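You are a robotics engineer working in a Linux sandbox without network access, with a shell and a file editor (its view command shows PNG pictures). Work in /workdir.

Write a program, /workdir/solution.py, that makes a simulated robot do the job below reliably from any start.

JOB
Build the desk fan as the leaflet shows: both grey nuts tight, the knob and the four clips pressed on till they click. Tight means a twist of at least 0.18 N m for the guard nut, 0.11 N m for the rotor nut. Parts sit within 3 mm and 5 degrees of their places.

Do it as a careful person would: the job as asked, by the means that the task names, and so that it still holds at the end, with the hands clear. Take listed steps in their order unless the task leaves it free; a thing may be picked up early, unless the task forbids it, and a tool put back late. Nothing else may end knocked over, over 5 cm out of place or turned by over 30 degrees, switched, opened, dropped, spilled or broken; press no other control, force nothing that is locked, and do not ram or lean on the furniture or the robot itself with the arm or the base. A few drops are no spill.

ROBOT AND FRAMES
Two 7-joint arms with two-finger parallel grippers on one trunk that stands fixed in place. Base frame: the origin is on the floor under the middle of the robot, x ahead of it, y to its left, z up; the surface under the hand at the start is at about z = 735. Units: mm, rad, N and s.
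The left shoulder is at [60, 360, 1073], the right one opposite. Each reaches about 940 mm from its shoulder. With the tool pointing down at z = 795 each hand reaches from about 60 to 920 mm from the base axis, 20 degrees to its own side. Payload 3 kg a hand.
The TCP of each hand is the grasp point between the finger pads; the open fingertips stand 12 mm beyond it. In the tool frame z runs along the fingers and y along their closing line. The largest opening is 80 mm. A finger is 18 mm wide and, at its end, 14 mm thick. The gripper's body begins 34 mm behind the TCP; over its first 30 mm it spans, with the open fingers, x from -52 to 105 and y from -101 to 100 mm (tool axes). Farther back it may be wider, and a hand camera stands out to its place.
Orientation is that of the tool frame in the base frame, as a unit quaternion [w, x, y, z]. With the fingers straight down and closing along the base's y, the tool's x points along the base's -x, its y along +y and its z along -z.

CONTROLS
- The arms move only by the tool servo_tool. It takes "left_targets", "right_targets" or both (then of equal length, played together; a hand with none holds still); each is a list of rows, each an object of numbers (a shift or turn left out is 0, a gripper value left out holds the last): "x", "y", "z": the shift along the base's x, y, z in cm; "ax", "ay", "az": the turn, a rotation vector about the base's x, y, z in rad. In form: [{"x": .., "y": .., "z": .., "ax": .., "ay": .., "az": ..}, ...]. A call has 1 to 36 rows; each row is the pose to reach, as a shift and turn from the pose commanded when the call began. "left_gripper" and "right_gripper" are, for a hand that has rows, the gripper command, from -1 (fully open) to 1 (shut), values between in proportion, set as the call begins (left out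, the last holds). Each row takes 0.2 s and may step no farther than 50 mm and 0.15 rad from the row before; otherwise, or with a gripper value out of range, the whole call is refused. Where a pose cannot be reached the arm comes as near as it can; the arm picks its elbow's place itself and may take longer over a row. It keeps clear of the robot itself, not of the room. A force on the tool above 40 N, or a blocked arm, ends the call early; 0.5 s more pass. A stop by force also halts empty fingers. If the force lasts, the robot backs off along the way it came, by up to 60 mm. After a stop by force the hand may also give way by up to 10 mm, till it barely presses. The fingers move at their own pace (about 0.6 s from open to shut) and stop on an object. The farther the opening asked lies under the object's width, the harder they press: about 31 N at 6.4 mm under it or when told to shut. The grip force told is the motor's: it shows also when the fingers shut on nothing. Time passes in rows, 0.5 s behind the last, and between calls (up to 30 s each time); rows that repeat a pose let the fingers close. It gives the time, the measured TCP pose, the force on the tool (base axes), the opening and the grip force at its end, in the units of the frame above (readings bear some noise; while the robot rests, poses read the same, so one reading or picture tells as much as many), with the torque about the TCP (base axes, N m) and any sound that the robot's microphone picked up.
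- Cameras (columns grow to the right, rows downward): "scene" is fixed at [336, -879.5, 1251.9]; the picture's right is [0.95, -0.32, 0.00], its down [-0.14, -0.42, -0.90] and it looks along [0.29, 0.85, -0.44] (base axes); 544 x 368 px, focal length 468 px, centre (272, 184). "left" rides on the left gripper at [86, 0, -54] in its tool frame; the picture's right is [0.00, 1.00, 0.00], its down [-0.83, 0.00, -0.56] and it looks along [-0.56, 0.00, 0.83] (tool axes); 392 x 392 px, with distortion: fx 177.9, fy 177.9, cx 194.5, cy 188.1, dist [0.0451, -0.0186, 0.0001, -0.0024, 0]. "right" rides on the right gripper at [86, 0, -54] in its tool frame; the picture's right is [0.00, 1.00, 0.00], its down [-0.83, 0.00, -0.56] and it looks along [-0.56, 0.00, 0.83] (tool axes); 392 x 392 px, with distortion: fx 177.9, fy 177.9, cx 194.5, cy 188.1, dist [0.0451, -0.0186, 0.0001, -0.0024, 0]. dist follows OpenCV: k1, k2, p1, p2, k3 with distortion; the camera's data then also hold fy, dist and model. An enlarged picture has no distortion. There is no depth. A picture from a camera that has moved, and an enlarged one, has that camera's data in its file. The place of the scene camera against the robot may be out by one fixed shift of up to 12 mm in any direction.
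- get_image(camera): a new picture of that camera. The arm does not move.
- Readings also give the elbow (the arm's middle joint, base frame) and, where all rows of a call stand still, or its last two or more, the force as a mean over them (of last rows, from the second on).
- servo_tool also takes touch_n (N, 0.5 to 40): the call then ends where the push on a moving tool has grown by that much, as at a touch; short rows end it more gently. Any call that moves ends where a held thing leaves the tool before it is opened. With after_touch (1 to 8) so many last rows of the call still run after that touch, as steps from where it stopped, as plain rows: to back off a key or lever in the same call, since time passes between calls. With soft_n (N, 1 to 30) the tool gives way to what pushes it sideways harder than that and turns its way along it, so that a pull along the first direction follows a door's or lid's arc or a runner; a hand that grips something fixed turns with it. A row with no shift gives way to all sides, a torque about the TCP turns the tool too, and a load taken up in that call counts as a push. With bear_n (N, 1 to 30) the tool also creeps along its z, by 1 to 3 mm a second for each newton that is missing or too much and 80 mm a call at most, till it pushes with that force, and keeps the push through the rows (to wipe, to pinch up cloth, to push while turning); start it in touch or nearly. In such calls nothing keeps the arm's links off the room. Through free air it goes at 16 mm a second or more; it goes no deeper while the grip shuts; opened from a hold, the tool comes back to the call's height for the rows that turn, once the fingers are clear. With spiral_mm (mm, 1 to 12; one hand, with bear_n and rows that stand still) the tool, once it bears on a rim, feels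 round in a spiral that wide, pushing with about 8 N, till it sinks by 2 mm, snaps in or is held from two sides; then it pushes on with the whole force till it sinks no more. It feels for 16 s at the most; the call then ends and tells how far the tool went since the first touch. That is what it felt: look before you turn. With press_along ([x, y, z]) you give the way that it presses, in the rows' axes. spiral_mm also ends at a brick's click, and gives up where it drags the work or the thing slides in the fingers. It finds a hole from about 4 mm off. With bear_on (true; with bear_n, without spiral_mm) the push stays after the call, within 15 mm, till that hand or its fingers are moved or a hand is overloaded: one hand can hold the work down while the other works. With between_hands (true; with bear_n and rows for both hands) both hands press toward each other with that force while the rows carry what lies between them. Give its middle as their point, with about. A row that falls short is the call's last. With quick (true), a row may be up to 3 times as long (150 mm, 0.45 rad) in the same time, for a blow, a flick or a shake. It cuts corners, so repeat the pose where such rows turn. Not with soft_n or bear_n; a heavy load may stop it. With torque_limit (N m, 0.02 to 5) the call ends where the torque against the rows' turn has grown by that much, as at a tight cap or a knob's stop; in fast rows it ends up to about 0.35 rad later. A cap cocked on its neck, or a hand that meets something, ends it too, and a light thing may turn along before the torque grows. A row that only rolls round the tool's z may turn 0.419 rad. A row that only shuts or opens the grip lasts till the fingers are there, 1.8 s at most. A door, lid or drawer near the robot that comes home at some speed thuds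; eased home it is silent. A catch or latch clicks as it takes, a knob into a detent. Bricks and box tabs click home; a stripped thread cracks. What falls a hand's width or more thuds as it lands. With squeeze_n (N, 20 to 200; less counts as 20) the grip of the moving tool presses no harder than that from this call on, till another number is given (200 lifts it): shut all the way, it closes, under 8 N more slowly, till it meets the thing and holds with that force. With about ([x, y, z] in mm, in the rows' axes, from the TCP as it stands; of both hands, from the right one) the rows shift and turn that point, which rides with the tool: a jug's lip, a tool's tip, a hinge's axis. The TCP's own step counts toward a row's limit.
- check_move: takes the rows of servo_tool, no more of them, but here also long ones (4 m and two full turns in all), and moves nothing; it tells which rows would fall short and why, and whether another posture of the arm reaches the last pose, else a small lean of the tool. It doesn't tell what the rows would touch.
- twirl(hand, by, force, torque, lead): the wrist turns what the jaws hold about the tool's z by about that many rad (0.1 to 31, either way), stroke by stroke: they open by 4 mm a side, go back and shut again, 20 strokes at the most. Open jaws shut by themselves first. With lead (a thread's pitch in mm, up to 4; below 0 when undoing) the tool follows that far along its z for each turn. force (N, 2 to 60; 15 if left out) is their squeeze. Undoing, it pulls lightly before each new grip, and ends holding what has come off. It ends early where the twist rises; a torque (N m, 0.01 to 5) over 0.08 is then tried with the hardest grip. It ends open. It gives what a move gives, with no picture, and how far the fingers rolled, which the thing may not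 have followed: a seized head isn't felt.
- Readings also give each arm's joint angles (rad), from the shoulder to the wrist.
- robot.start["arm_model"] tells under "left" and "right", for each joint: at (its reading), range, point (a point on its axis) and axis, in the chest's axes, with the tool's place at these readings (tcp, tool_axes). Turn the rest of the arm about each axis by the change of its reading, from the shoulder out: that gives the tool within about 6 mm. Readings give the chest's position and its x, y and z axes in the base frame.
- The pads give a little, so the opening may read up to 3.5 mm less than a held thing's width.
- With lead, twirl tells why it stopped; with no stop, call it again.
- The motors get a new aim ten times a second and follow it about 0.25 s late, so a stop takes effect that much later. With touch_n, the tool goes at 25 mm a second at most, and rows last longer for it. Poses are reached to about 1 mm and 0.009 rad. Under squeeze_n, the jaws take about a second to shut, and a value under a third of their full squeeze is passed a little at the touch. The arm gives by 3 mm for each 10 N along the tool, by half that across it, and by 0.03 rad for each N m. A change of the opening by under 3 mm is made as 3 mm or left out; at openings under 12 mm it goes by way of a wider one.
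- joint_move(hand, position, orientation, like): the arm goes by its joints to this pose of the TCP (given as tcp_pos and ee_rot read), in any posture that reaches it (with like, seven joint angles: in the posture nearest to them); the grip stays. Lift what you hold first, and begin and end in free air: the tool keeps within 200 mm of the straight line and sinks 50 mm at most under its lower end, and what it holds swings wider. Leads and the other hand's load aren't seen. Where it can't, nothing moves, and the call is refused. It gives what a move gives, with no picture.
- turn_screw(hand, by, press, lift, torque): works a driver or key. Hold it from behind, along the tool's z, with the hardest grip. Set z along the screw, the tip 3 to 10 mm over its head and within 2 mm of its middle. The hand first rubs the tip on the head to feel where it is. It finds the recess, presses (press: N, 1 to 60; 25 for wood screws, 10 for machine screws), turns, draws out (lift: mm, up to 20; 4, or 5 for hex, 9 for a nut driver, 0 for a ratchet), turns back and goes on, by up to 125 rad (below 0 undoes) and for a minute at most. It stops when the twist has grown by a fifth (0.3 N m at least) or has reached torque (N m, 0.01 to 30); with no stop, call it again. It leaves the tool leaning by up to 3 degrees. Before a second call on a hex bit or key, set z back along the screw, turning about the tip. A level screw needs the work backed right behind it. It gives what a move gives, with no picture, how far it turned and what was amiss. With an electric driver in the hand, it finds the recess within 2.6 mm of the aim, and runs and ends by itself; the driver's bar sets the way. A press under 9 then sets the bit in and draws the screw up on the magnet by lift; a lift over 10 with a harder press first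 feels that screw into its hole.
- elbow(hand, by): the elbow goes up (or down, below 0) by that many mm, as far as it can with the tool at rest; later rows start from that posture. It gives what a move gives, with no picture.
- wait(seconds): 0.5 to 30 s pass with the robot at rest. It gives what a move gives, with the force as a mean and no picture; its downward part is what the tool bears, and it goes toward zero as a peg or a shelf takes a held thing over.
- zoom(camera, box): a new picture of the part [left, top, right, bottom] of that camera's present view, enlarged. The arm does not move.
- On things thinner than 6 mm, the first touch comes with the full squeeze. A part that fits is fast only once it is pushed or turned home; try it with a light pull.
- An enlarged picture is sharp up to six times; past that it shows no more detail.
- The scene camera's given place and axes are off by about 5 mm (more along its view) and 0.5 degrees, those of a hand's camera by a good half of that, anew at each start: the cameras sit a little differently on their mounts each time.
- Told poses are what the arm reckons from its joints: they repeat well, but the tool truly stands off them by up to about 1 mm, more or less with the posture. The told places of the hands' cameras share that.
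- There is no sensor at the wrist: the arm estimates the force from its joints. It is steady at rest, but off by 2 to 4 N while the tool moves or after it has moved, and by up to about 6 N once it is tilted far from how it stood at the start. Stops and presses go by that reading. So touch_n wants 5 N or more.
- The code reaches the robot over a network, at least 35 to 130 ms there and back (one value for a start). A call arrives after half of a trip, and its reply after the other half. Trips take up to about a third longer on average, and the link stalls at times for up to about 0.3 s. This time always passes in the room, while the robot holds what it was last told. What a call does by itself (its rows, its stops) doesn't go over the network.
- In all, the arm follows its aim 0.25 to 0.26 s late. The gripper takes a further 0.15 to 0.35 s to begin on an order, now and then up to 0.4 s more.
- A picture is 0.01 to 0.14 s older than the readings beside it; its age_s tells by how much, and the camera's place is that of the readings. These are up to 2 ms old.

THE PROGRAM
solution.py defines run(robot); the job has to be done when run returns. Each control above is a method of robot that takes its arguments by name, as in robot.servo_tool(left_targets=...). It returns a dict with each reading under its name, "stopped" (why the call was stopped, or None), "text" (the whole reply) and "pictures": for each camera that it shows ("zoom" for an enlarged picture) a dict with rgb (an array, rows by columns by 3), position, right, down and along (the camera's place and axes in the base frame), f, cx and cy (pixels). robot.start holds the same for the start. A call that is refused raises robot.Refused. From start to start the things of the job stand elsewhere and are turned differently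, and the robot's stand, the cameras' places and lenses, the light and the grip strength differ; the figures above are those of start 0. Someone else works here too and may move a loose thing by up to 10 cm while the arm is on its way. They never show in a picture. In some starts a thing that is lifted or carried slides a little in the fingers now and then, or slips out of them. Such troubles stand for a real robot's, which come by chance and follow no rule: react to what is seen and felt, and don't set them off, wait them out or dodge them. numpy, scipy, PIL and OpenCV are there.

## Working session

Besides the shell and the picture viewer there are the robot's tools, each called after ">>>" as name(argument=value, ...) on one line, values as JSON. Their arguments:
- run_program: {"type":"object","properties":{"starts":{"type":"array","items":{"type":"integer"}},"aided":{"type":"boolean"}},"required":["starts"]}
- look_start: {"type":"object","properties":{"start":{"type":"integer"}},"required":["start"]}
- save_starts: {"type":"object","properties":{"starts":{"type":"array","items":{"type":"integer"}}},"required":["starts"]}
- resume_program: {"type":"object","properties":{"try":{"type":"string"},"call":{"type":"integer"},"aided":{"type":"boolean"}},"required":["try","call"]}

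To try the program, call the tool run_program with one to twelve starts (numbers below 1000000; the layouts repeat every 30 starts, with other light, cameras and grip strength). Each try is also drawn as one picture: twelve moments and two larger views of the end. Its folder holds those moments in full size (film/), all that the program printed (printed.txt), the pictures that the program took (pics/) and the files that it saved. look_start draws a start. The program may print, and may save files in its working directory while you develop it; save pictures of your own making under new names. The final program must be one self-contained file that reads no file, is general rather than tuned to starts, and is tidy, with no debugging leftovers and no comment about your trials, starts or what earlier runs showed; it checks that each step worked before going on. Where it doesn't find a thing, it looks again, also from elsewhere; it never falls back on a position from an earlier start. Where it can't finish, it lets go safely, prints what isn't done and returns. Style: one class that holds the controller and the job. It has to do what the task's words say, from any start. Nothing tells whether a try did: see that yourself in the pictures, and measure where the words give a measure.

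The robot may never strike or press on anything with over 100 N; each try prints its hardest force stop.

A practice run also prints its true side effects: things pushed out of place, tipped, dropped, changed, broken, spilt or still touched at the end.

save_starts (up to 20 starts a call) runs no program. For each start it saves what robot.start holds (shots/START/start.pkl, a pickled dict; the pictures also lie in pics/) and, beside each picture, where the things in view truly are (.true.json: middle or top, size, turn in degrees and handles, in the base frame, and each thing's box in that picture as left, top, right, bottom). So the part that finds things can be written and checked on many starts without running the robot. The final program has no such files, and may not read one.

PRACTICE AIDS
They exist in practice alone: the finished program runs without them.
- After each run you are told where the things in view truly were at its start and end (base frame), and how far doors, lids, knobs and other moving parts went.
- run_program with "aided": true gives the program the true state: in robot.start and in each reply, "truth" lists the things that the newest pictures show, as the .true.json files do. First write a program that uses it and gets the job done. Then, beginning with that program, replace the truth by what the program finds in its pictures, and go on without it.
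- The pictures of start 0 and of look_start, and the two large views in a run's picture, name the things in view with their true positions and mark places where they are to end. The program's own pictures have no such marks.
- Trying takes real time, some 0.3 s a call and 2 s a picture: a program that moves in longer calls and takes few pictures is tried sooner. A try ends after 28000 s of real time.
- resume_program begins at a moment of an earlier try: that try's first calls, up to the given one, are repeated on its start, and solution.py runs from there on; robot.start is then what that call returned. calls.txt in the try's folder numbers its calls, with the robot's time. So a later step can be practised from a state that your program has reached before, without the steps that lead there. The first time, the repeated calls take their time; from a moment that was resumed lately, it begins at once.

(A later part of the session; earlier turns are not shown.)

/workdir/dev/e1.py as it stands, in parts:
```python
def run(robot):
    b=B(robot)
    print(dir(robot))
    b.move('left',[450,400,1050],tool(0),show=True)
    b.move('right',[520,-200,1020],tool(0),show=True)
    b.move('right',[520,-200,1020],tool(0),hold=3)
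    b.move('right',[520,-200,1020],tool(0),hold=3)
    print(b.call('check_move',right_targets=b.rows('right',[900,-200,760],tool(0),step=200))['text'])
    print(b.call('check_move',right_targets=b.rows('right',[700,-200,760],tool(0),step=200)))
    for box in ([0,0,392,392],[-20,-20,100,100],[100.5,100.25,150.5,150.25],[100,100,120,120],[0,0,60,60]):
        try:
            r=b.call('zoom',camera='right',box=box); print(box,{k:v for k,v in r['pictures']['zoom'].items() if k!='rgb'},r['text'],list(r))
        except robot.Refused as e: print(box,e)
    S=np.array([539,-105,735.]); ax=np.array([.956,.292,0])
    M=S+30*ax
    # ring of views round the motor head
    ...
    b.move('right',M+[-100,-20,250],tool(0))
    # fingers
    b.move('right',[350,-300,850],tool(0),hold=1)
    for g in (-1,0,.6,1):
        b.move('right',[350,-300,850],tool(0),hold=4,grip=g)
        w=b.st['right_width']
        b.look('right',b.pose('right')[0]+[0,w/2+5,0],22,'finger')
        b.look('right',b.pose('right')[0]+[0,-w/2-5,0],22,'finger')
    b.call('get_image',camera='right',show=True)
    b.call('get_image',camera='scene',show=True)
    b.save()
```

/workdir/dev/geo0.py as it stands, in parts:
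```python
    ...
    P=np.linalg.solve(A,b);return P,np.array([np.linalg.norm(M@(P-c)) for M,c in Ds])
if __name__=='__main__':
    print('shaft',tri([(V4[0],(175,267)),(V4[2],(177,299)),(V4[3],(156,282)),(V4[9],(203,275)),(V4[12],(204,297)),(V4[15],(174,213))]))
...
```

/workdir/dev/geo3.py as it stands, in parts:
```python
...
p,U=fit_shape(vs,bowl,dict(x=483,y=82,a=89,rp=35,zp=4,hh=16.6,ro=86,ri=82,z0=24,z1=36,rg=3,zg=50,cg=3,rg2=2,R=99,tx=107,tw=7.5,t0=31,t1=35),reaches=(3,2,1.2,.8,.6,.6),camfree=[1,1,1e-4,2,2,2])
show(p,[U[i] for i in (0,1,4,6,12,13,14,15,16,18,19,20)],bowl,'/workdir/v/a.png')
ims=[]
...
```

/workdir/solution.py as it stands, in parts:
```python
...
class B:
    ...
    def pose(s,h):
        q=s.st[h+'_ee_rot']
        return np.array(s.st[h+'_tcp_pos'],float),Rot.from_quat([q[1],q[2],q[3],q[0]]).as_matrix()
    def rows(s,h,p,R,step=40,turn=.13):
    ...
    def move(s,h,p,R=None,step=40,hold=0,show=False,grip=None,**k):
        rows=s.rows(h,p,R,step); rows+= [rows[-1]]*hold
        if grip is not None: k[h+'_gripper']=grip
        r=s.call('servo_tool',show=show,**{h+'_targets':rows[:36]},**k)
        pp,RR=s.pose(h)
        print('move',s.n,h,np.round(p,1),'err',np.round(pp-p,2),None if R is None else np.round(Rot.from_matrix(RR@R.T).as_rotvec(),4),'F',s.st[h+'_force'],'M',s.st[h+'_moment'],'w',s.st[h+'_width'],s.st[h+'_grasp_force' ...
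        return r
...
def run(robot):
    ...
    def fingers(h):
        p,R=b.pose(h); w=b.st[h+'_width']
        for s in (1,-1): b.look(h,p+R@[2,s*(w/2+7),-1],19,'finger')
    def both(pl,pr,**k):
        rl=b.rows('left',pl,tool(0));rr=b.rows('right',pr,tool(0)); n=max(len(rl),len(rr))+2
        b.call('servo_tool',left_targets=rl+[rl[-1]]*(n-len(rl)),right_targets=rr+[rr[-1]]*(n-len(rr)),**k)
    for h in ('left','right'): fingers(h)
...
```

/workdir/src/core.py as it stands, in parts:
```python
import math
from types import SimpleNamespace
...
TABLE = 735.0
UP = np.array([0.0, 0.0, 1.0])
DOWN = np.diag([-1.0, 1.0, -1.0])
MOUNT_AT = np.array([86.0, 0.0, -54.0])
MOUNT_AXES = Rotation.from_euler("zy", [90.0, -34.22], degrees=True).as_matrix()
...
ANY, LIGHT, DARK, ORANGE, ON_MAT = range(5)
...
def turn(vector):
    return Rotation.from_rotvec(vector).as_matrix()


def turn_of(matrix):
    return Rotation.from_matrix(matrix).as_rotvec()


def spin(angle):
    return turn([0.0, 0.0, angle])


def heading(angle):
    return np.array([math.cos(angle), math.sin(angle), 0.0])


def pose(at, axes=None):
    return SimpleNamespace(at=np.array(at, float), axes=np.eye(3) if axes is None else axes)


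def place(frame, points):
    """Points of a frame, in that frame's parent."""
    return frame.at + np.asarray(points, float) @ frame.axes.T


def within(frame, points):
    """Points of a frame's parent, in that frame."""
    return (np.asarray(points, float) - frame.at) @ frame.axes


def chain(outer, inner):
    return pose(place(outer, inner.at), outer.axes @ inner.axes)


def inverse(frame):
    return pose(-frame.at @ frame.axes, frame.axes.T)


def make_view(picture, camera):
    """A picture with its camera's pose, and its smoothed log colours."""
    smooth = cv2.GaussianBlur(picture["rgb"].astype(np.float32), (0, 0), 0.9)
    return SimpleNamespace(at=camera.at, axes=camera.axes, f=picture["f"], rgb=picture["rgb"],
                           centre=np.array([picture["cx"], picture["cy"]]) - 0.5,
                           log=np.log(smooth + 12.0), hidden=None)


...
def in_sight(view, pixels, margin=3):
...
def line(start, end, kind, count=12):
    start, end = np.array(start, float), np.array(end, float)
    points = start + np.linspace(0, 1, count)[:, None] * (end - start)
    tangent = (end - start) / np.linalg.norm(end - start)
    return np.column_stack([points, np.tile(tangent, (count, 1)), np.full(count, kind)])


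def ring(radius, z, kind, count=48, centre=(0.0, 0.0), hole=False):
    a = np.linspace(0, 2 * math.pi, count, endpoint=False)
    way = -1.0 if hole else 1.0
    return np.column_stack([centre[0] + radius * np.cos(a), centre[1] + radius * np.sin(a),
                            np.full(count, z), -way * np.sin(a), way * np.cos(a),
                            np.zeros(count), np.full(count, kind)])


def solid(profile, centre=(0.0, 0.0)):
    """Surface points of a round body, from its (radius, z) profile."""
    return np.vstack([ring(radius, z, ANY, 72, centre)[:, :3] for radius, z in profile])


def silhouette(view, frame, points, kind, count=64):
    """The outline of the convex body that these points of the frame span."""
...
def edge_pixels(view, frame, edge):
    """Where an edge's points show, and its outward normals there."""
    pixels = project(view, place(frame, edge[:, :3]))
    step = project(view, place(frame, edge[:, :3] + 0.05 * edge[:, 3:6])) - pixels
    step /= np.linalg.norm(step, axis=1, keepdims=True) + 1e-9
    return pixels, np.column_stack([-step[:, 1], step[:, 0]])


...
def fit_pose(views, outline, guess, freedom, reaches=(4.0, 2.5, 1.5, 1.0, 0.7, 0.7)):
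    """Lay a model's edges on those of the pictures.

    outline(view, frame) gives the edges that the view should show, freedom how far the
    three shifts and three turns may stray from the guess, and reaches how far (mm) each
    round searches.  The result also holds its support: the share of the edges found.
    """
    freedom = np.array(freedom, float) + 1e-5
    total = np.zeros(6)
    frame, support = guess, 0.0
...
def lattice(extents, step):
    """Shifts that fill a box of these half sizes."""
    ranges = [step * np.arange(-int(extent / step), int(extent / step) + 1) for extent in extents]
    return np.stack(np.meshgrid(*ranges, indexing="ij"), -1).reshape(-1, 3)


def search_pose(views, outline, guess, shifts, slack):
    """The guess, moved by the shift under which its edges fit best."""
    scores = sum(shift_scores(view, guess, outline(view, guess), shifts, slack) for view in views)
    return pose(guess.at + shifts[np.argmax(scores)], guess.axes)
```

View /workdir/v/sv.png

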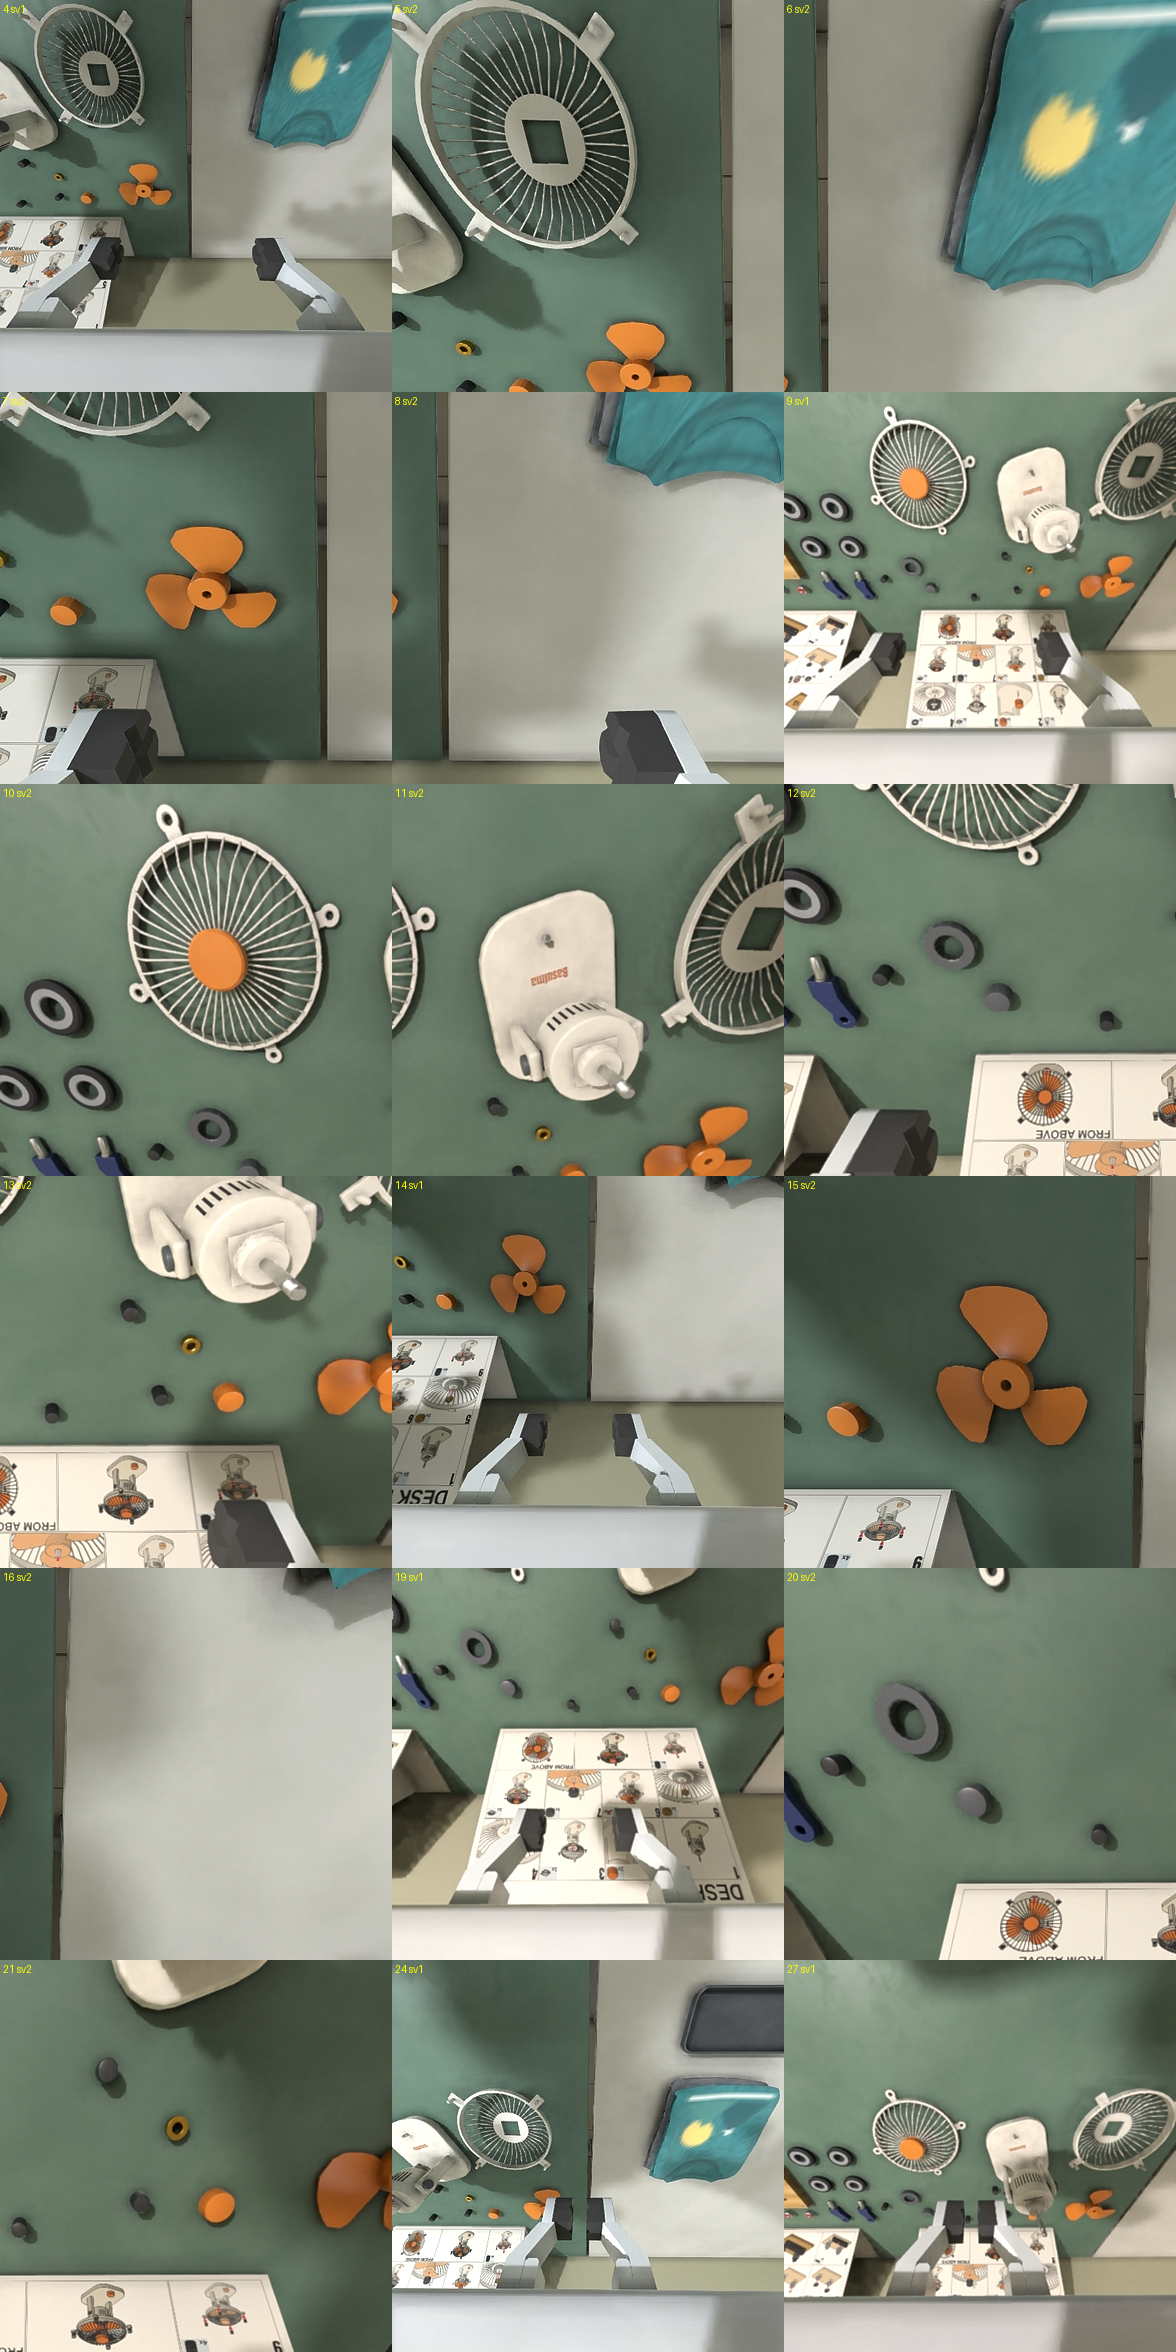

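```bash
mkdir -p /workdir/src /workdir/dev && cd /workdir && cat > src/models.py <<'EOF'
# Outlines of a finger, as the hand's camera sees it with the jaws shut.
FINGER_EDGES = np.array([
    [[7.52, 8.3, 10.79, 7.43, 2.5, 10.7], [8.91, 9.4, -4.53, 8.82, 9.45, 7.85],
     [-6.75, 8.04, -5.85, 7.46, 8.03, -5.87], [-8.55, 2.0, -5.42, -8.64, 7.0, -5.5],
     [9.25, 14.15, -4.55, 8.75, 14.35, 7.47], [9.82, 22.34, -17.13, 8.99, 16.11, -6.56]],
    [[7.42, -2.5, 10.64, 7.49, -8.3, 10.75], [8.74, -9.4, 7.85, 8.78, -9.43, -4.54],
     [7.46, -7.96, -5.85, -6.75, -7.93, -5.85], [-8.66, -7.0, -5.5, -8.57, -2.0, -5.41],
     [8.43, -14.44, 7.45, 8.65, -14.44, -4.58], [8.82, -16.17, -6.51, 9.84, -22.24, -17.19]]])

# Round bodies: radius, radius of the top face, bottom, top, radius of the bore.
ROUND = {
    "knob": (14.0, 13.5, 0.0, 16.0, None),
    "guard nut": (24.7, 24.4, 0.0, 11.0, 14.3),
    "spacer": (9.0, 8.6, 0.0, 9.0, 4.6),
    "rotor": (20.0, 18.8, 0.0, 22.0, 4.6),
    "rotor nut": (14.0, 12.8, 0.0, 16.6, None),
    "dome": (23.0, 21.0, 35.0, 47.0, None),
    "clip": (8.0, 7.4, 0.0, 18.0, None),
}
PIN = np.array([78.0, 0.0, 31.0])
PEGS = np.array([99.0 * heading(math.pi / 4 + k * math.pi / 2) for k in range(4)])


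def finger_edge(side, width):
    shift = np.array([0.0, side * width / 2, 0.0])
    kinds = (DARK, DARK, DARK, DARK, ANY, ANY)
    return np.vstack([line(ends[:3] + shift, ends[3:] + shift, kind, 14)
                      for ends, kind in zip(FINGER_EDGES[(1 - side) // 2], kinds)])


def turned(edge, angle):
    axes = spin(angle)
    return np.column_stack([edge[:, :3] @ axes.T, edge[:, 3:6] @ axes.T, edge[:, 6]])


def square(half, z, kind, hole=False):
    way = -1.0 if hole else 1.0
    side = line([half, way * (2 - half), z], [half, way * (half - 2), z], kind, 10)
    return np.vstack([turned(side, k * math.pi / 2) for k in range(4)])


def post(view, frame, profile, centre, kind, count=32):
    """The outline of a round post, without its foot."""
    edge = silhouette(view, frame, solid(profile, centre), kind, count)
    return edge[edge[:, 2] > profile[0][1] + 0.1]


def round_outline(name, kind):
    radius, face, bottom, top, bore = ROUND[name]
    profile = [(radius, bottom), (radius, top - 0.8 * (radius - face)), (face, top)]
    rings = [ring(face, top, ANY, 32)] + ([ring(bore, top, ANY, 32)] if bore else [])

    def outline(view, frame):
        if name in ("rotor", "dome"):
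            return np.vstack([post(view, frame, profile, (0, 0), kind, 64)] + rings)
        return np.vstack([silhouette(view, frame, solid(profile), kind)] + rings)
    return outline


def base_points():
    corners = [(65, 20), (-15, 20), (-15, -20), (65, -20)]
    return np.array([np.array([x, y, z]) + (40 - inset) * heading(a + k * math.pi / 2)
                     for inset, z in ((0, 2), (0, 14), (1.2, 16.8), (4, 18))
                     for k, (x, y) in enumerate(corners) for a in np.linspace(0, math.pi / 2, 5)])


def base_outline(view, frame):
    return silhouette(view, frame, base_points(), ON_MAT, 120)


def pin_outline(view, frame):
    return np.vstack([post(view, frame, [(3, 20), (3, 27.5), (2.2, 31)], PIN[:2], ANY),
                      ring(2.2, 31, ANY, 16, PIN[:2])])


def shaft_outline(view, frame):
    return np.vstack([post(view, frame, [(4, 174), (4, 180.3), (3, 182)], (0, 0), ANY),
                      ring(3, 182, ANY, 24)])


def head_outline(view, frame):
    head = post(view, frame, [(33, 112), (33, 122), (32.1, 124.1), (30, 125)], (0, 0), LIGHT, 64)
    return np.vstack([shaft_outline(view, frame), head, square(16, 128, ANY), ring(12.8, 141, ANY)])


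def plate_outline(view, frame):
    return np.vstack([ring(35, 4, LIGHT), square(16.6, 4, ANY, hole=True)])


def peg_outline(index):
    def outline(view, frame):
        return post(view, frame, [(2.6, 40), (2.6, 47), (1.8, 50)], PEGS[index, :2], ANY, 24)
    return outline


def tab_outline(view, frame):
    block = np.array([[x, y, z] for x in (80, 107) for y in (-8, 8) for z in (30, 34)], float)
    edges = [silhouette(view, frame, block @ spin(math.pi / 4 + k * math.pi / 2).T, LIGHT, 32) for k in range(4)]
    edge = np.vstack(edges)
    return edge[np.hypot(edge[:, 0], edge[:, 1]) > 89]


def bowl_outline(view, frame):
    rim = silhouette(view, frame, solid([(86, 24), (86, 34)]), LIGHT, 96)
    return np.vstack([rim, plate_outline(view, frame), tab_outline(view, frame)])


def eyelet_outline(view, frame):
    edges = []
    for centre in PEGS[:, :2]:
        outer = silhouette(view, frame, solid([(8.65, 0), (8.65, 4)], centre), LIGHT, 28)
        edges += [outer[np.hypot(outer[:, 0], outer[:, 1]) > 97], ring(3.8, 4, ANY, 14, centre, hole=True)]
    return np.vstack(edges)


def dome_outline(view, frame):
    return np.vstack([round_outline("dome", ORANGE)(view, frame), eyelet_outline(view, frame)])
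EOF
cat > src/ctl.py <<'EOF'
class Controller:
    def __init__(self, robot):
        self.robot = robot
        self.now = dict(robot.start)
        self.hands = {}
        for name, side in (("left", 1), ("right", -1)):
            hand = SimpleNamespace(name=name, side=side, lens=robot.start["pictures"][name], yaw=0.0,
                                   mount=pose(MOUNT_AT, MOUNT_AXES), holds=None)
            hand.aim = self.tool(hand)
            hand.told_mount = within(hand.aim, hand.lens["position"])
            self.hands[name] = hand

    # Readings and motion

    def call(self, control, **arguments):
        reply = getattr(self.robot, control)(**arguments)
        self.now.update(reply)
        return reply

    def reading(self, hand, name):
        return np.array(self.now[f"{hand.name}_{name}"], float)

    def tool(self, hand):
        return pose(self.reading(hand, "tcp_pos"), Rotation.from_quat(np.roll(self.reading(hand, "ee_rot"), -1)).as_matrix())

    def stance(self, hand, frame):
        """A tool pose as position, lean and yaw."""
        down = frame.axes[:, 2]
        lean = np.cross(-UP, down)
        lean *= math.atan2(np.linalg.norm(lean), -down[2]) / (np.linalg.norm(lean) + 1e-12)
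        flat = turn(-lean) @ frame.axes @ DOWN
        yaw = math.atan2(flat[1, 0], flat[0, 0])
        return np.array([*frame.at, *lean[:2], hand.yaw + wrapped(yaw - hand.yaw)])

    def rows(self, start, stances):
        rows = []
        for stance in stances:
            goal = stance_pose(stance)
            values = [*(goal.at - start.at) / 10, *turn_of(goal.axes @ start.axes.T)]
            rows.append(dict(zip(("x", "y", "z", "ax", "ay", "az"), map(float, values))))
        return rows

    def move(self, hand, *goals, pace=45.0, rest=1, opening=None, **options):
        """Take a hand through these stances in straight lines."""
        steps, last = [], self.stance(hand, hand.aim)
        first = last
        for goal in goals:
            change = goal - last
            count = math.ceil(max(np.linalg.norm(change[:3]) / pace, np.linalg.norm(change[3:]) / 0.14))
            steps += [last + change * (k + 1) / count for k in range(count)]
            last = goal
        steps += [last] * rest
        if opening is not None:
            options[f"{hand.name}_gripper"] = float(np.clip(1 - opening / 40, -1, 1))
        while steps:
            count = sum(1 for _ in itertools.takewhile(lambda s: abs(s[5] - first[5]) < 2.8, steps[:36]))
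            part, steps = steps[:count], steps[count:]
            reply = self.call("servo_tool", **{f"{hand.name}_targets": self.rows(hand.aim, part)}, **options)
            first = part[-1]
            hand.yaw, hand.aim = first[5], stance_pose(first)
            if reply["stopped"] or "bear_n" in options or "soft_n" in options or np.linalg.norm(self.tool(hand).at - hand.aim.at) > 3:
                self.resync(hand)
            if reply["stopped"]:
                break
        return reply

    def resync(self, hand):
        hand.aim = self.tool(hand)
        hand.yaw = self.stance(hand, hand.aim)[5]

    def here(self, hand):
        return self.stance(hand, hand.aim)

    # Pictures

    def look(self, hand, point, radius):
        """An enlarged view of the ball of this radius round a point."""
        lens = hand.lens
        local = within(chain(self.tool(hand), hand.mount), point)
        flat = local[:2] / local[2]
        spread = flat @ flat
        pixel = np.array([lens["cx"], lens["cy"]]) + lens["f"] * flat * (1 + spread * (lens["dist"][0] + spread * lens["dist"][1]))
        half = float(np.clip(lens["f"] * radius / local[2] * math.sqrt(1 + spread), 16, 195))
        pixel = np.clip(pixel, half, 392 - half)
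        picture = self.call("zoom", camera=hand.name, box=[round(float(v), 1) for v in (*(pixel - half), *(pixel + half))])["pictures"]["zoom"]
        return self.view_of(hand, picture)

    def view_of(self, hand, picture):
        told = np.array([picture["right"], picture["down"], picture["along"]], float).T
        axes = Rotation.from_matrix(told @ MOUNT_AXES.T).as_matrix()
        tool = pose(np.array(picture["position"]) - axes @ hand.told_mount, axes)
        view = make_view(picture, chain(tool, hand.mount))
        view.tool = tool
        return view

    def finger_views(self, hand):
        width, views = float(self.reading(hand, "width")), []
        for side in (1, -1):
            view = self.look(hand, place(self.tool(hand), [2, side * (width / 2 + 7), -1]), 22)
            view.at, view.axes, view.edge = MOUNT_AT, MOUNT_AXES, finger_edge(side, width)
            views.append(view)
        return views

    def calibrate(self, hand):
        """Find how the hand's camera sits on its mount, from where it sees the fingers."""
        views = self.finger_views(hand)
        self.move(hand, opening=40, rest=5)
        views += self.finger_views(hand)
        shifts = lattice((8, 8, 14), 1.0) @ MOUNT_AXES.T
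        guess = search_pose(views[:2], lambda view, _: view.edge[:56:2], pose([0, 0, 0]), shifts, 0.8)
        seen = fit_pose(views, lambda view, _: view.edge, guess, [3, 3, 3, .004, .004, .004], (1.5, 1, .7, .5, .5))
        hand.mount = chain(inverse(seen), pose(MOUNT_AT, MOUNT_AXES))
        return seen.support


def wrapped(angle):
    return (angle + math.pi) % (2 * math.pi) - math.pi


def stance_pose(stance):
    return pose(stance[:3], turn([stance[3], stance[4], 0.0]) @ spin(stance[5]) @ DOWN)


def upright(at, yaw):
    return np.array([*at, 0.0, 0.0, yaw])


def raised(stance, by):
    return stance + [0, 0, by, 0, 0, 0]
EOF
cat > dev/rec.py <<'EOF'

# ---------------- development recorder ----------------
import pickle, time, traceback, os, sys
np.set_printoptions(suppress=True, precision=2, linewidth=170)
_T = open("trace.txt", "w")
_FITS = []
def note(*a):
    print(*a, file=_T, flush=True)
def _draw(view, items, text):
    im = (255 * (view.rgb / 255.) ** .7).astype(np.uint8).copy()
    if view.hidden is not None:
        im[view.hidden > 0] = (im[view.hidden > 0] * [.7, .7, 1]).astype(np.uint8)
    for frame, edge, col in items:
        px, n = edge_pixels(view, frame, edge); ok = in_sight(view, px)
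        for p in px[ok]:
            cv2.circle(im, tuple(np.round(p * 16).astype(int)), 15, col, -1, cv2.LINE_AA, 4)
    cv2.putText(im, text, (3, 13), 0, .42, (255, 255, 0), 1, cv2.LINE_AA)
    return im
_fit_pose = fit_pose
def fit_pose(views, outline, guess, freedom, *a, **k):
    r = _fit_pose(views, outline, guess, freedom, *a, **k)
    n = len(_FITS); _FITS.append(n)
    who = sys._getframe(1).f_code.co_name
    os.makedirs("fits", exist_ok=True)
    ims = [_draw(v, [(r, outline(v, r), (255, 0, 0))], f"{n} {who} c{Recorder.n} s={r.support:.2f}") for v in views[:4]]
    h = max(i.shape[0] for i in ims)
    cv2.imwrite(f"fit{n:03d}.jpg", np.hstack([np.pad(i, ((0, h - i.shape[0]), (0, 0), (0, 0))) for i in ims])[..., ::-1], [1, 88])
    note(f"  fit{n:03d} {who} at", r.at, "moved", r.at - guess.at, "turn(deg)", np.degrees(turn_of(r.axes @ guess.axes.T)), "support %.2f" % r.support)
    return r
class Recorder:
    n = 0
    def __init__(s, robot):
        s._r = robot; s.start = robot.start; s.Refused = robot.Refused; s.pics = []; s.last = dict(robot.start); s.verbose = False
    def __getattr__(s, name):
        f = getattr(s._r, name)
        def g(**k):
            try: r = f(**k)
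            except s.Refused as e:
                note("REFUSED", name, str(e)[:300]); raise
            Recorder.n += 1
            s.last.update({a: b for a, b in r.items() if a != "pictures"})
            who = []
            fr = sys._getframe(2)
            while fr is not None and len(who) < 3:
                who.append(fr.f_code.co_name); fr = fr.f_back
            h = k.get("hand") or k.get("camera") or ("left" if "left_targets" in k else "right")
            opts = {a: b for a, b in k.items() if not a.endswith("targets") and a not in ("hand", "camera")}
            if name in ("zoom", "get_image"):
                pic = r["pictures"].get("zoom") or r["pictures"].get(h)
                s.pics.append(dict(tag=f"c{Recorder.n} " + "/".join(who[:2]), call=Recorder.n, hand=h, pic=pic, w=s.last.get(h + "_width"), truth=r.get("truth")))
                note(f"c{Recorder.n} {name} {h} pic{len(s.pics) - 1}", "<".join(who))
            elif name == "check_move":
                note(f"c{Recorder.n} check", h, r["text"][:160].replace("\n", " "))
            else:
                if h not in ("left", "right"): h = "right"
                L = s.last
                extra = [l for l in r["text"].split("\n") if l and not l.startswith(("left_", "right_", "t:", "chest"))]
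                note(f"c{Recorder.n} t={L['t']} {name} {h[0]} n={len(k.get(h + '_targets', []))}", opts or "", "<".join(who), "|", L[h + "_tcp_pos"], "F", L[h + "_force"], "M", L[h + "_moment"],
                     "w", L[h + "_width"], L[h + "_grasp_force"], "| STOP " + str(r["stopped"]) if r.get("stopped") else "", "|", " ".join(extra)[:400])
                if s.verbose: note(r["text"], {a: b for a, b in r.items() if a not in ("text", "pictures", "truth") and not a.startswith(("left", "right"))})
            return r
        return g
_run = run
def run(robot):
    rec = Recorder(robot); t0 = time.process_time()
    try:
        _run(rec)
    except Exception:
        note(traceback.format_exc()); print(traceback.format_exc()[-900:])
    note("cpu", round(time.process_time() - t0, 1), "calls", Recorder.n, "t", rec.last["t"])
    for p in rec.pics:
        p["pic"] = dict(p["pic"]); p["pic"]["png"] = cv2.imencode(".png", p["pic"].pop("rgb"))[1]
    pickle.dump(rec.pics, open("pics.pkl", "wb"))
EOF
cat > build.py <<'EOF'
import sys
open('/workdir/solution.py','w').write('\n\n'.join(open('/workdir/'+f).read().rstrip('\n')+'\n' for f in sys.argv[1:]))
EOF
sed -i 's/^import math$/import itertools\nimport math/' src/core.py
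cat > dev/x0.py <<'EOF'
def T(c, name):
    return [t for t in c.truth if t['name'] == name]
class X(Controller):
    def __init__(s, robot):
        super().__init__(robot)
        s.truth = list(robot.start.get('truth', []))
    def travel(s, h, goal, z=1000, **k):
        a = s.here(h); b = a.copy(); b[2] = max(a[2], z); c = goal.copy(); c[2] = max(z, goal[2])
        return s.move(h, b, c, goal, **k)
    def nadir(s, h, point, yaw, height):
        """stance with the camera straight above the point"""
        return upright(np.array(point) + UP * (height - 54) + 86 * heading(yaw), yaw)
    def spot(s, h, name, xy, yaw):
        r, _, _, top, _ = ROUND[name]
        g = pose([xy[0], xy[1], TABLE]); mid = g.at + UP * top / 2
        s.travel(h, s.nadir(h, g.at, yaw, 130) - [*(25*heading(yaw)), 0, 0, 0], opening=2 * r + 24)
        v1 = s.look(h, mid, r + 14)
        s.move(h, upright(g.at + UP * 55, yaw))
        v2 = s.look(h, mid, r + 14)
        o = round_outline(name, ON_MAT if name != 'rotor' else ANY)
        g = search_pose([v1], o, g, lattice((5, 5, 0), 1), 1)
        return fit_pose([v1, v2], o, g, [3, 3, 1.5, 0, 0, 0], (2, 1.2, .8, .5, .5))
    def inhand(s, h, name, held):
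        r, _, b, top, _ = ROUND[name]
        g = chain(s.tool(h), held)
        v = s.look(h, place(g, [0, 0, (b + top) / 2]), r + 12)
        g = chain(v.tool, held)
        f = fit_pose([v], round_outline(name, ANY), g, [1.5, 1.5, 1.5, .05, .05, 0], (2, 1.2, .8, .5, .5))
        m = chain(inverse(v.tool), f)
        note('  in hand', m.at, 'was', held.at, 'axis', np.degrees(m.axes[:, 2]))
        return m
    def pick(s, h, name, xy, yaw, tip):
        f = s.spot(h, name, xy, yaw)
        s.move(h, upright(f.at + UP * (tip + 12), yaw), pace=20, rest=2)
        held = chain(inverse(s.tool(h)), f)
        s.move(h, opening=0, rest=5)
        s.inhand(h, name, held)
        s.move(h, raised(s.here(h), 40), rest=2)
        return s.inhand(h, name, held)
    def scene(s, point, radius):
        p = s.robot.start['pictures']['scene']
        A = np.array([p['right'], p['down'], p['along']]); l = A @ (np.array(point) - p['position'])
        u = np.array([p['cx'], p['cy']]) + p['f'] * l[:2] / l[2]; hw = p['f'] * radius / l[2]
        box = [max(0, u[0] - hw), max(0, u[1] - hw), min(544, u[0] + hw), min(368, u[1] + hw)]
        return s.call('zoom', camera='scene', box=[round(float(b)) for b in box])
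    def stand_guess(s):
        t = T(s, 'fan stand')[0]; a = math.radians(t['yaw'] - 90)
        return pose(np.array([*t['centre'][:2], TABLE]) - 25 * heading(a), spin(a)), a
EOF
cat > dev/x1.py <<'EOF'
def run(robot):
    s = X(robot); R, L = s.hands['right'], s.hands['left']
    note(s.calibrate(R), R.mount.at)
    s.move(L, upright([420, 430, 1040], 0))
    note(s.calibrate(L), L.mount.at)
    st, a = s.stand_guess()
    yaw = wrapped(a + math.pi)
    held = s.pick(R, 'knob', T(s, 'speed knob')[0]['centre'], 0.3, 3)
    pin = place(st, PIN)
    g = upright(pin + UP * 110 - 15 * heading(yaw), yaw)
    s.travel(R, g)
    v1 = s.look(R, pin, 16); v3 = s.look(R, pin, 70)
    s.move(R, upright(pin + UP * 45 - 20 * heading(yaw), yaw), pace=20)
    v2 = s.look(R, pin, 16)
    st = search_pose([v1, v2], pin_outline, st, lattice((4, 4, 0), .5), .6)
    st = fit_pose([v1, v2], pin_outline, st, [2, 2, 1.5, 0, 0, 0], (1.2, .8, .5, .5))
    held = s.inhand(R, 'knob', held)
    pin = place(st, PIN)
    tcp = pin + UP * 3 - stance_pose(g).axes @ held.at
    robot.verbose = True
    s.scene(pin + UP * 50, 110)
    s.move(R, upright(tcp, yaw), pace=10, touch_n=6, rest=2)
    robot.verbose = False
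    s.scene(pin + UP * 50, 110); s.look(R, pin, 30)
    s.move(R, upright(tcp - UP * 18, yaw), pace=2, touch_n=6)
    s.look(R, pin, 30)
    for n in (10, 15, 20, 25, 30):
        s.move(R, rest=6, bear_n=n)
    s.look(R, pin, 30)
    s.move(R, raised(s.here(R), 8), pace=1, touch_n=12)
    s.move(R, opening=45, rest=4)
    s.move(R, raised(s.here(R), 150) - [*(20*heading(yaw)), 0, 0, 0])
    s.look(R, pin, 30); s.scene(pin + UP * 50, 110)
EOF
python build.py src/core.py src/models.py src/ctl.py dev/x0.py dev/x1.py dev/rec.py && python -m py_compile solution.py && echo ok
```

```text
ok
```

>>> run_program(starts=[0], aided=true)

```text
start 0: the program ran to its end; ended at 41 s after 43 calls; force stops 0; side effects: none; picture: runs/007_start0/film.png
truly, at the start (base frame, mm): fan stand middle [539.0, -105.0, 826.0], turned -73.0 degrees; bowl guard middle [483.0, 82.0, 760.0], turned 89.0 degrees; shaft spacer middle [699.0, -83.0, 739.0], turned -29.0 degrees; fan rotor middle [729.0, 125.0, 746.0], turned -78.0 degrees; domed guard middle [505.0, -319.0, 758.0], turned 63.0 degrees; speed knob middle [764.0, -32.0, 743.0], turned 39.0 degrees; guard nut middle [688.0, -374.0, 741.0], turned 177.0 degrees; rotor nut middle [752.0, -335.0, 743.0], turned 126.0 degrees; guard clip middle [784.0, -221.0, 744.0], turned -161.0 degrees; guard clip middle [760.0, -106.0, 744.0], turned -167.0 degrees; guard clip middle [659.0, -147.0, 744.0], turned 16.0 degrees; guard clip middle [721.0, -448.0, 744.0], turned -110.0 degrees; suitcase wheel middle [550.0, -499.0, 741.0], turned -90.0 degrees; suitcase wheel middle [636.0, -499.0, 741.0], turned -90.0 degrees; suitcase wheel middle [550.0, -585.0, 741.0], turned -90.0 degrees; suitcase wheel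 middle [636.0, -585.0, 741.0], turned -90.0 degrees
truly, at the end (base frame, mm): fan stand middle [539.0, -105.0, 826.0], turned -73.0 degrees; bowl guard middle [483.0, 82.0, 760.0], turned 89.0 degrees; shaft spacer middle [699.0, -83.0, 739.0], turned -29.0 degrees; fan rotor middle [729.0, 125.0, 746.0], turned -78.0 degrees; domed guard middle [505.0, -319.0, 758.0], turned 63.0 degrees; speed knob middle [480.0, -122.0, 770.0], turned 33.0 degrees; guard nut middle [688.0, -374.0, 741.0], turned 177.0 degrees; rotor nut middle [752.0, -335.0, 743.0], turned 126.0 degrees; guard clip middle [784.0, -221.0, 744.0], turned -161.0 degrees; guard clip middle [760.0, -106.0, 744.0], turned -167.0 degrees; guard clip middle [659.0, -147.0, 744.0], turned 16.0 degrees; guard clip middle [721.0, -448.0, 744.0], turned -110.0 degrees; folded teal t-shirt middle [508.0, 470.0, 766.0], turned -89.0 degrees; folded grey t-shirt middle [500.0, 462.0, 745.0], turned -91.0 degrees; brush tray middle [307.0, 465.0, 744.0], turned -90.0 degrees; suitcase wheel middle [636.0, -499.0, 741.0], turned -90.0 degrees
```

```bash
cd /workdir && cat > tools/pics.py <<'EOF'
import sys,pickle,argparse,cv2,numpy as np,glob
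def load(run):
    L=pickle.load(open(glob.glob(f'/workdir/runs/{run}*/pics.pkl')[0] if '/' not in run else run+'/pics.pkl','rb'))
    for p in L: p['pic']['rgb']=cv2.imdecode(p['pic'].pop('png'),1)
    return L
if __name__=='__main__':
    a=argparse.ArgumentParser();a.add_argument('run');a.add_argument('idx');a.add_argument('-o',default='/workdir/v/a.png');a.add_argument('-c',type=int,default=4);a.add_argument('-s',type=float,default=1)
    a=a.parse_args();L=load(a.run)
    idx=eval('np.r_[%s]'%a.idx);ims=[]
    for i in idx:
        im=cv2.resize(L[i]['pic']['rgb'],None,fx=a.s,fy=a.s,interpolation=cv2.INTER_AREA if a.s<1 else cv2.INTER_CUBIC)
        cv2.putText(im,f"{i} {L[i]['tag']}",(3,13),0,.42,(255,255,0),1,cv2.LINE_AA);ims.append(im)
    h=max(i.shape[0] for i in ims);w=max(i.shape[1] for i in ims);c=min(a.c,len(ims))
    M=np.zeros((h*((len(ims)+c-1)//c),w*c,3),np.uint8)
    for k,i in enumerate(ims): M[k//c*h:k//c*h+i.shape[0],k%c*w:k%c*w+i.shape[1]]=i
    cv2.imwrite(a.o,M[...,::-1])
EOF
cat > tools/fits.py <<'EOF'
import sys,argparse,cv2,numpy as np,glob
a=argparse.ArgumentParser();a.add_argument('run');a.add_argument('idx');a.add_argument('-o',default='/workdir/v/b.png');a.add_argument('-c',type=int,default=4);a.add_argument('-s',type=float,default=1)
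a=a.parse_args();d=glob.glob(f'/workdir/runs/{a.run}*')[0];ims=[]
for i in eval('np.r_[%s]'%a.idx):
    im=cv2.imread(f'{d}/fit{i:03d}.jpg')
    if im is None: continue
    ims+=[cv2.resize(im[:,k:k+392],None,fx=a.s,fy=a.s,interpolation=cv2.INTER_AREA if a.s<1 else cv2.INTER_CUBIC) for k in range(0,im.shape[1],392)]
h=max(i.shape[0] for i in ims);w=max(i.shape[1] for i in ims);c=min(a.c,len(ims))
M=np.zeros((h*((len(ims)+c-1)//c),w*c,3),np.uint8)
for k,i in enumerate(ims): M[k//c*h:k//c*h+i.shape[0],k%c*w:k%c*w+i.shape[1]]=i
cv2.imwrite(a.o,M)
EOF
cat runs/007_start0/trace.txt | cut -c1-420; ls runs/007_start0; python tools/fits.py 007 2:8
```

```text
c1 zoom right pic0 look<finger_views<calibrate
c2 zoom right pic1 look<finger_views<calibrate
c3 t=1.9 servo_tool r n=5 {'right_gripper': 0.0} move<calibrate<run | [521.8, -360.1, 1069.6] F [0.1, 0.0, -0.1] M [-0.01, -0.01, 0.0] w 40.0 0.0  | right joints allow a turn about the tool's z of: [2.094, -4.363]
c4 zoom right pic2 look<finger_views<calibrate
c5 zoom right pic3 look<finger_views<calibrate
  fit000 calibrate at [-2.98 -2.62  1.12] moved [ 0.36  0.38 -0.24] turn(deg) [ 0.21 -0.02 -0.11] support 0.94
0.9359756097560976 [ 88.96   2.59 -55.16]
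c6 t=4.6 servo_tool l n=9  move<run<run | [419.4, 429.9, 1040.0] F [0.0, -0.9, 0.0] M [0.08, 0.03, 0.2] w 80.0 0.0  | left joints allow a turn about the tool's z of: [4.363, -3.142]
c7 zoom left pic4 look<finger_views<calibrate
c8 zoom left pic5 look<finger_views<calibrate
c9 t=6.7 servo_tool l n=5 {'left_gripper': 0.0} move<calibrate<run | [419.7, 429.7, 1040.0] F [-0.1, -0.7, 0.2] M [0.07, 0.03, 0.18] w 40.0 0.1  | left joints allow a turn about the tool's z of: [4.363, -3.142]
c10 zoom left pic6 look<finger_views<calibrate
c11 zoom left pic7 look<finger_views<calibrate
  fit001 calibrate at [-2.89 -2.37  2.91] moved [ 0.19 -0.37  0.16] turn(deg) [-0.29 -0.02  0.02] support 1.00
1.0 [ 88.87   2.62 -56.93]
c12 t=9.8 servo_tool r n=17 {'right_gripper': -0.30000000000000004} move<travel<spot | [790.1, -50.5, 1007.6] F [-2.3, -1.0, 2.0] M [-0.02, -0.21, 0.07] w 51.8 0.1  | right hand out of reach, approached as far as the arm can: row 10 (row 10: the arm is stretched; short by 7.0 mm and 0.0 rad) right joints allow a turn about the tool's z of: [1.92, -3.84]
c13 zoom right pic8 look<spot<pick
c14 t=11.8 servo_tool r n=6  move<spot<pick | [764.1, -31.8, 789.2] F [-2.2, 0.3, 0.4] M [-0.04, -0.41, 0.18] w 51.8 0.0  | right joints allow a turn about the tool's z of: [2.094, -4.014]
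c15 zoom right pic9 look<spot<pick
  fit002 spot at [762.87 -31.72 734.45] moved [-0.13  0.28 -0.55] turn(deg) [-0.  0.  0.] support 0.94
c16 t=13.4 servo_tool r n=5  move<pick<run | [763.3, -31.2, 749.0] F [0.0, 0.3, 2.2] M [0.01, -0.3, -0.06] w 51.8 0.0  | right joints allow a turn about the tool's z of: [2.094, -4.014]
c17 t=15.4 servo_tool r n=5 {'right_gripper': 1.0} move<pick<run | [763.3, -31.2, 749.1] F [-0.2, 0.3, 2.1] M [0.02, -0.33, -0.08] w 26.9 30.7  | right joints allow a turn about the tool's z of: [2.094, -4.014]
c18 zoom right pic10 look<inhand<pick
  fit003 inhand at [764.37 -31.19 733.31] moved [ 1.22  0.75 -0.72] turn(deg) [-0.2  -0.32 -0.  ] support 0.95
  in hand [-0.83  0.01 15.27] was [ 0.56 -0.34 14.55] axis [  0.27   0.18 -57.29]
c19 t=16.6 servo_tool r n=3  move<pick<run | [763.3, -31.5, 789.4] F [-2.5, 0.2, 2.0] M [-0.01, -0.43, 0.02] w 26.9 30.6  | right joints allow a turn about the tool's z of: [2.094, -4.014]
c20 zoom right pic11 look<inhand<pick
  fit004 inhand at [764.15 -31.41 773.34] moved [ 1.18  0.73 -0.73] turn(deg) [-0.22 -0.24 -0.  ] support 0.98
  in hand [-0.78  0.   15.27] was [ 0.56 -0.34 14.55] axis [  0.18   0.17 -57.3 ]
c21 t=20.6 servo_tool r n=16  move<travel<run | [473.6, -124.2, 875.8] F [-2.2, -0.7, 1.8] M [0.12, -0.39, 0.15] w 26.9 31.1  | right joints allow a turn about the tool's z of: [1.745, -4.538]
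c22 zoom right pic12 look<run<run
c23 zoom right pic13 look<run<run
c24 t=22.3 servo_tool r n=5  move<run<run | [469.2, -126.5, 810.2] F [-1.8, 0.4, 2.2] M [0.13, -0.28, -0.02] w 26.9 30.9  | right joints allow a turn about the tool's z of: [2.618, -4.538]
c25 zoom right pic14 look<run<run
  fit005 run at [562.12 -97.24 734.85] moved [ 0.21  0.45 -0.15] turn(deg) [-0.  0. -0.] support 0.69
c26 zoom right pic15 look<inhand<run
  fit006 inhand at [ 470.81 -126.04  794.07] moved [ 0.67  0.19 -0.54] turn(deg) [0.09 0.14 0.  ] support 0.95
  in hand [-1.48 -0.02 15.81] was [-0.78  0.   15.27] axis [  0.08   0.04 -57.3 ]
c27 zoom scene pic16 scene<run<run
c28 t=24.4 servo_tool r n=6 {'touch_n': 6} move<run<run | [481.6, -122.2, 792.2] F [-2.1, -0.1, 1.3] M [-0.01, -0.34, 0.08] w 26.9 31.2 | STOP stopped in row 4 (right hand): the force on the tool changed by as much as was asked; the commanded pose now lies on the row's line, as far along as the tool got | right joints allow a turn about the tool's z of: [2.618, -4.712] stopped in row 4 (right hand): the force on the 
t: 24.4
left_tcp_pos: [419.5, 429.7, 1040.0]
left_ee_rot: [0.0, 0.0, 1.0, 0.0]
left_force: [-0.9, -0.1, 1.4]
left_moment: [-0.14, 0.04, -0.01]
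left_width: 40.0
left_grasp_force: 0.0
left_joint angles: [0.072, -0.546, -0.257, 2.676, -0.157, 1.004, -0.063]
left_elbow: [-34.1, 388.1, 1384.1]
right_tcp_pos: [481.6, -122.2, 792.2]
right_ee_rot: [0.003, -0.149, 0.989, 0.0]
right_force: [-2.1, -0.1, 1.3]
right_moment: [-0.01, -0.34, 0.08]
right_width: 26.9
right_grasp_force: 31.2
right_joint angles: [0.307, 0.387, 0.175, 2.431, -0.211, 0.332, 0.368]
right_elbow: [241.0, -288.2, 1335.0]
right joints allow a turn about the tool's z of: [2.618, -4.712]
chest position: [0.1, 0.0, 1073.0]
chest axes: [[1.0, 0.0, 0.0002], [0.0, 1.0, 0.0001], [-0.0002, -0.0001, 1.0]]
stopped in row 4 (right hand): the force on the tool changed by as much as was asked; the commanded pose now lies on the row's line, as far along as the tool got {'stopped': "stopped in row 4 (right hand): the force on the tool changed by as much as was asked; the commanded pose now lies on the row's line, as far along as the tool got", 't': 24.4, 'chest position': [0.1, 0.0, 1073.0], 'chest axes': [[1.0, 0.0, 0.0002
c29 zoom scene pic17 scene<run<run
c30 zoom right pic18 look<run<run
c31 t=26.1 servo_tool r n=14 {'touch_n': 6} move<run<run | [482.1, -121.8, 786.3] F [-2.8, 1.2, -0.1] M [-0.1, -0.27, -0.11] w 26.9 31.0 | STOP stopped in row 4 (right hand): the force on the tool changed by as much as was asked; the commanded pose now lies on the row's line, as far along as the tool got | right joints allow a turn about the tool's z of: [2.618, -4.712] stopped in row 4 (right hand): the force on the
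c32 zoom right pic19 look<run<run
c33 t=27.9 servo_tool r n=6 {'bear_n': 10} move<run<run | [482.4, -121.3, 780.2] F [-5.3, -0.9, 8.3] M [-0.07, -0.37, 0.02] w 26.9 31.2  | right joints allow a turn about the tool's z of: [2.618, -4.712]
c34 t=29.7 servo_tool r n=6 {'bear_n': 15} move<run<run | [482.4, -121.3, 780.2] F [-8.2, -2.6, 16.6] M [0.06, -0.28, -0.05] w 26.9 30.5  | right joints allow a turn about the tool's z of: [2.618, -4.712]
c35 t=31.4 servo_tool r n=6 {'bear_n': 20} move<run<run | [482.5, -121.3, 780.2] F [-8.0, -0.5, 18.7] M [-0.1, -0.24, 0.04] w 26.9 30.9  | right joints allow a turn about the tool's z of: [2.618, -4.712]
c36 t=33.2 servo_tool r n=6 {'bear_n': 25} move<run<run | [482.5, -121.2, 780.1] F [-10.4, -2.0, 26.4] M [-0.14, -0.3, 0.07] w 26.9 31.3  | right joints allow a turn about the tool's z of: [2.618, -4.712]
c37 t=34.9 servo_tool r n=6 {'bear_n': 30} move<run<run | [480.9, -121.1, 773.9] F [-13.4, -4.0, 29.9] M [-0.27, -0.33, 0.07] w 26.9 30.6  | right joints allow a turn about the tool's z of: [2.618, -4.712]
c38 zoom right pic20 look<run<run
c39 t=37.4 servo_tool r n=9 {'touch_n': 12} move<run<run | [481.0, -121.2, 773.7] F [-6.2, -0.6, 8.4] M [-0.21, -0.33, 0.11] w 26.9 30.6  | right joints allow a turn about the tool's z of: [2.618, -4.712]
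c40 t=39.4 servo_tool r n=4 {'right_gripper': -0.125} move<run<run | [480.9, -121.2, 773.7] F [-1.6, 0.4, 2.5] M [-0.2, -0.3, 0.11] w 44.8 0.1  | right joints allow a turn about the tool's z of: [2.618, -4.712]
c41 t=40.9 servo_tool r n=5  move<run<run | [463.2, -127.2, 921.2] F [-0.4, -1.0, 0.8] M [-0.02, -0.3, 0.22] w 44.8 0.0  | right joints allow a turn about the tool's z of: [1.745, -3.84]
c42 zoom right pic21 look<run<run
c43 zoom scene pic22 scene<run<run
cpu 0.6 calls 43 t 40.9
calls.txt
film
film.png
fit000.jpg
fit001.jpg
fit002.jpg
fit003.jpg
fit004.jpg
fit005.jpg
fit006.jpg
fits
pics
pics.pkl
printed.txt
solution.py
trace.txt[ WARN:0@0.017] global loadsave.cpp:275 findDecoder imread_('/workdir/runs/007_start0/fit007.jpg'): can't open/read file: check file path/integrity
```

```bash
cd /workdir && python tools/pics.py 007 12:23 -s 0.8
```

```text
(no output)
```

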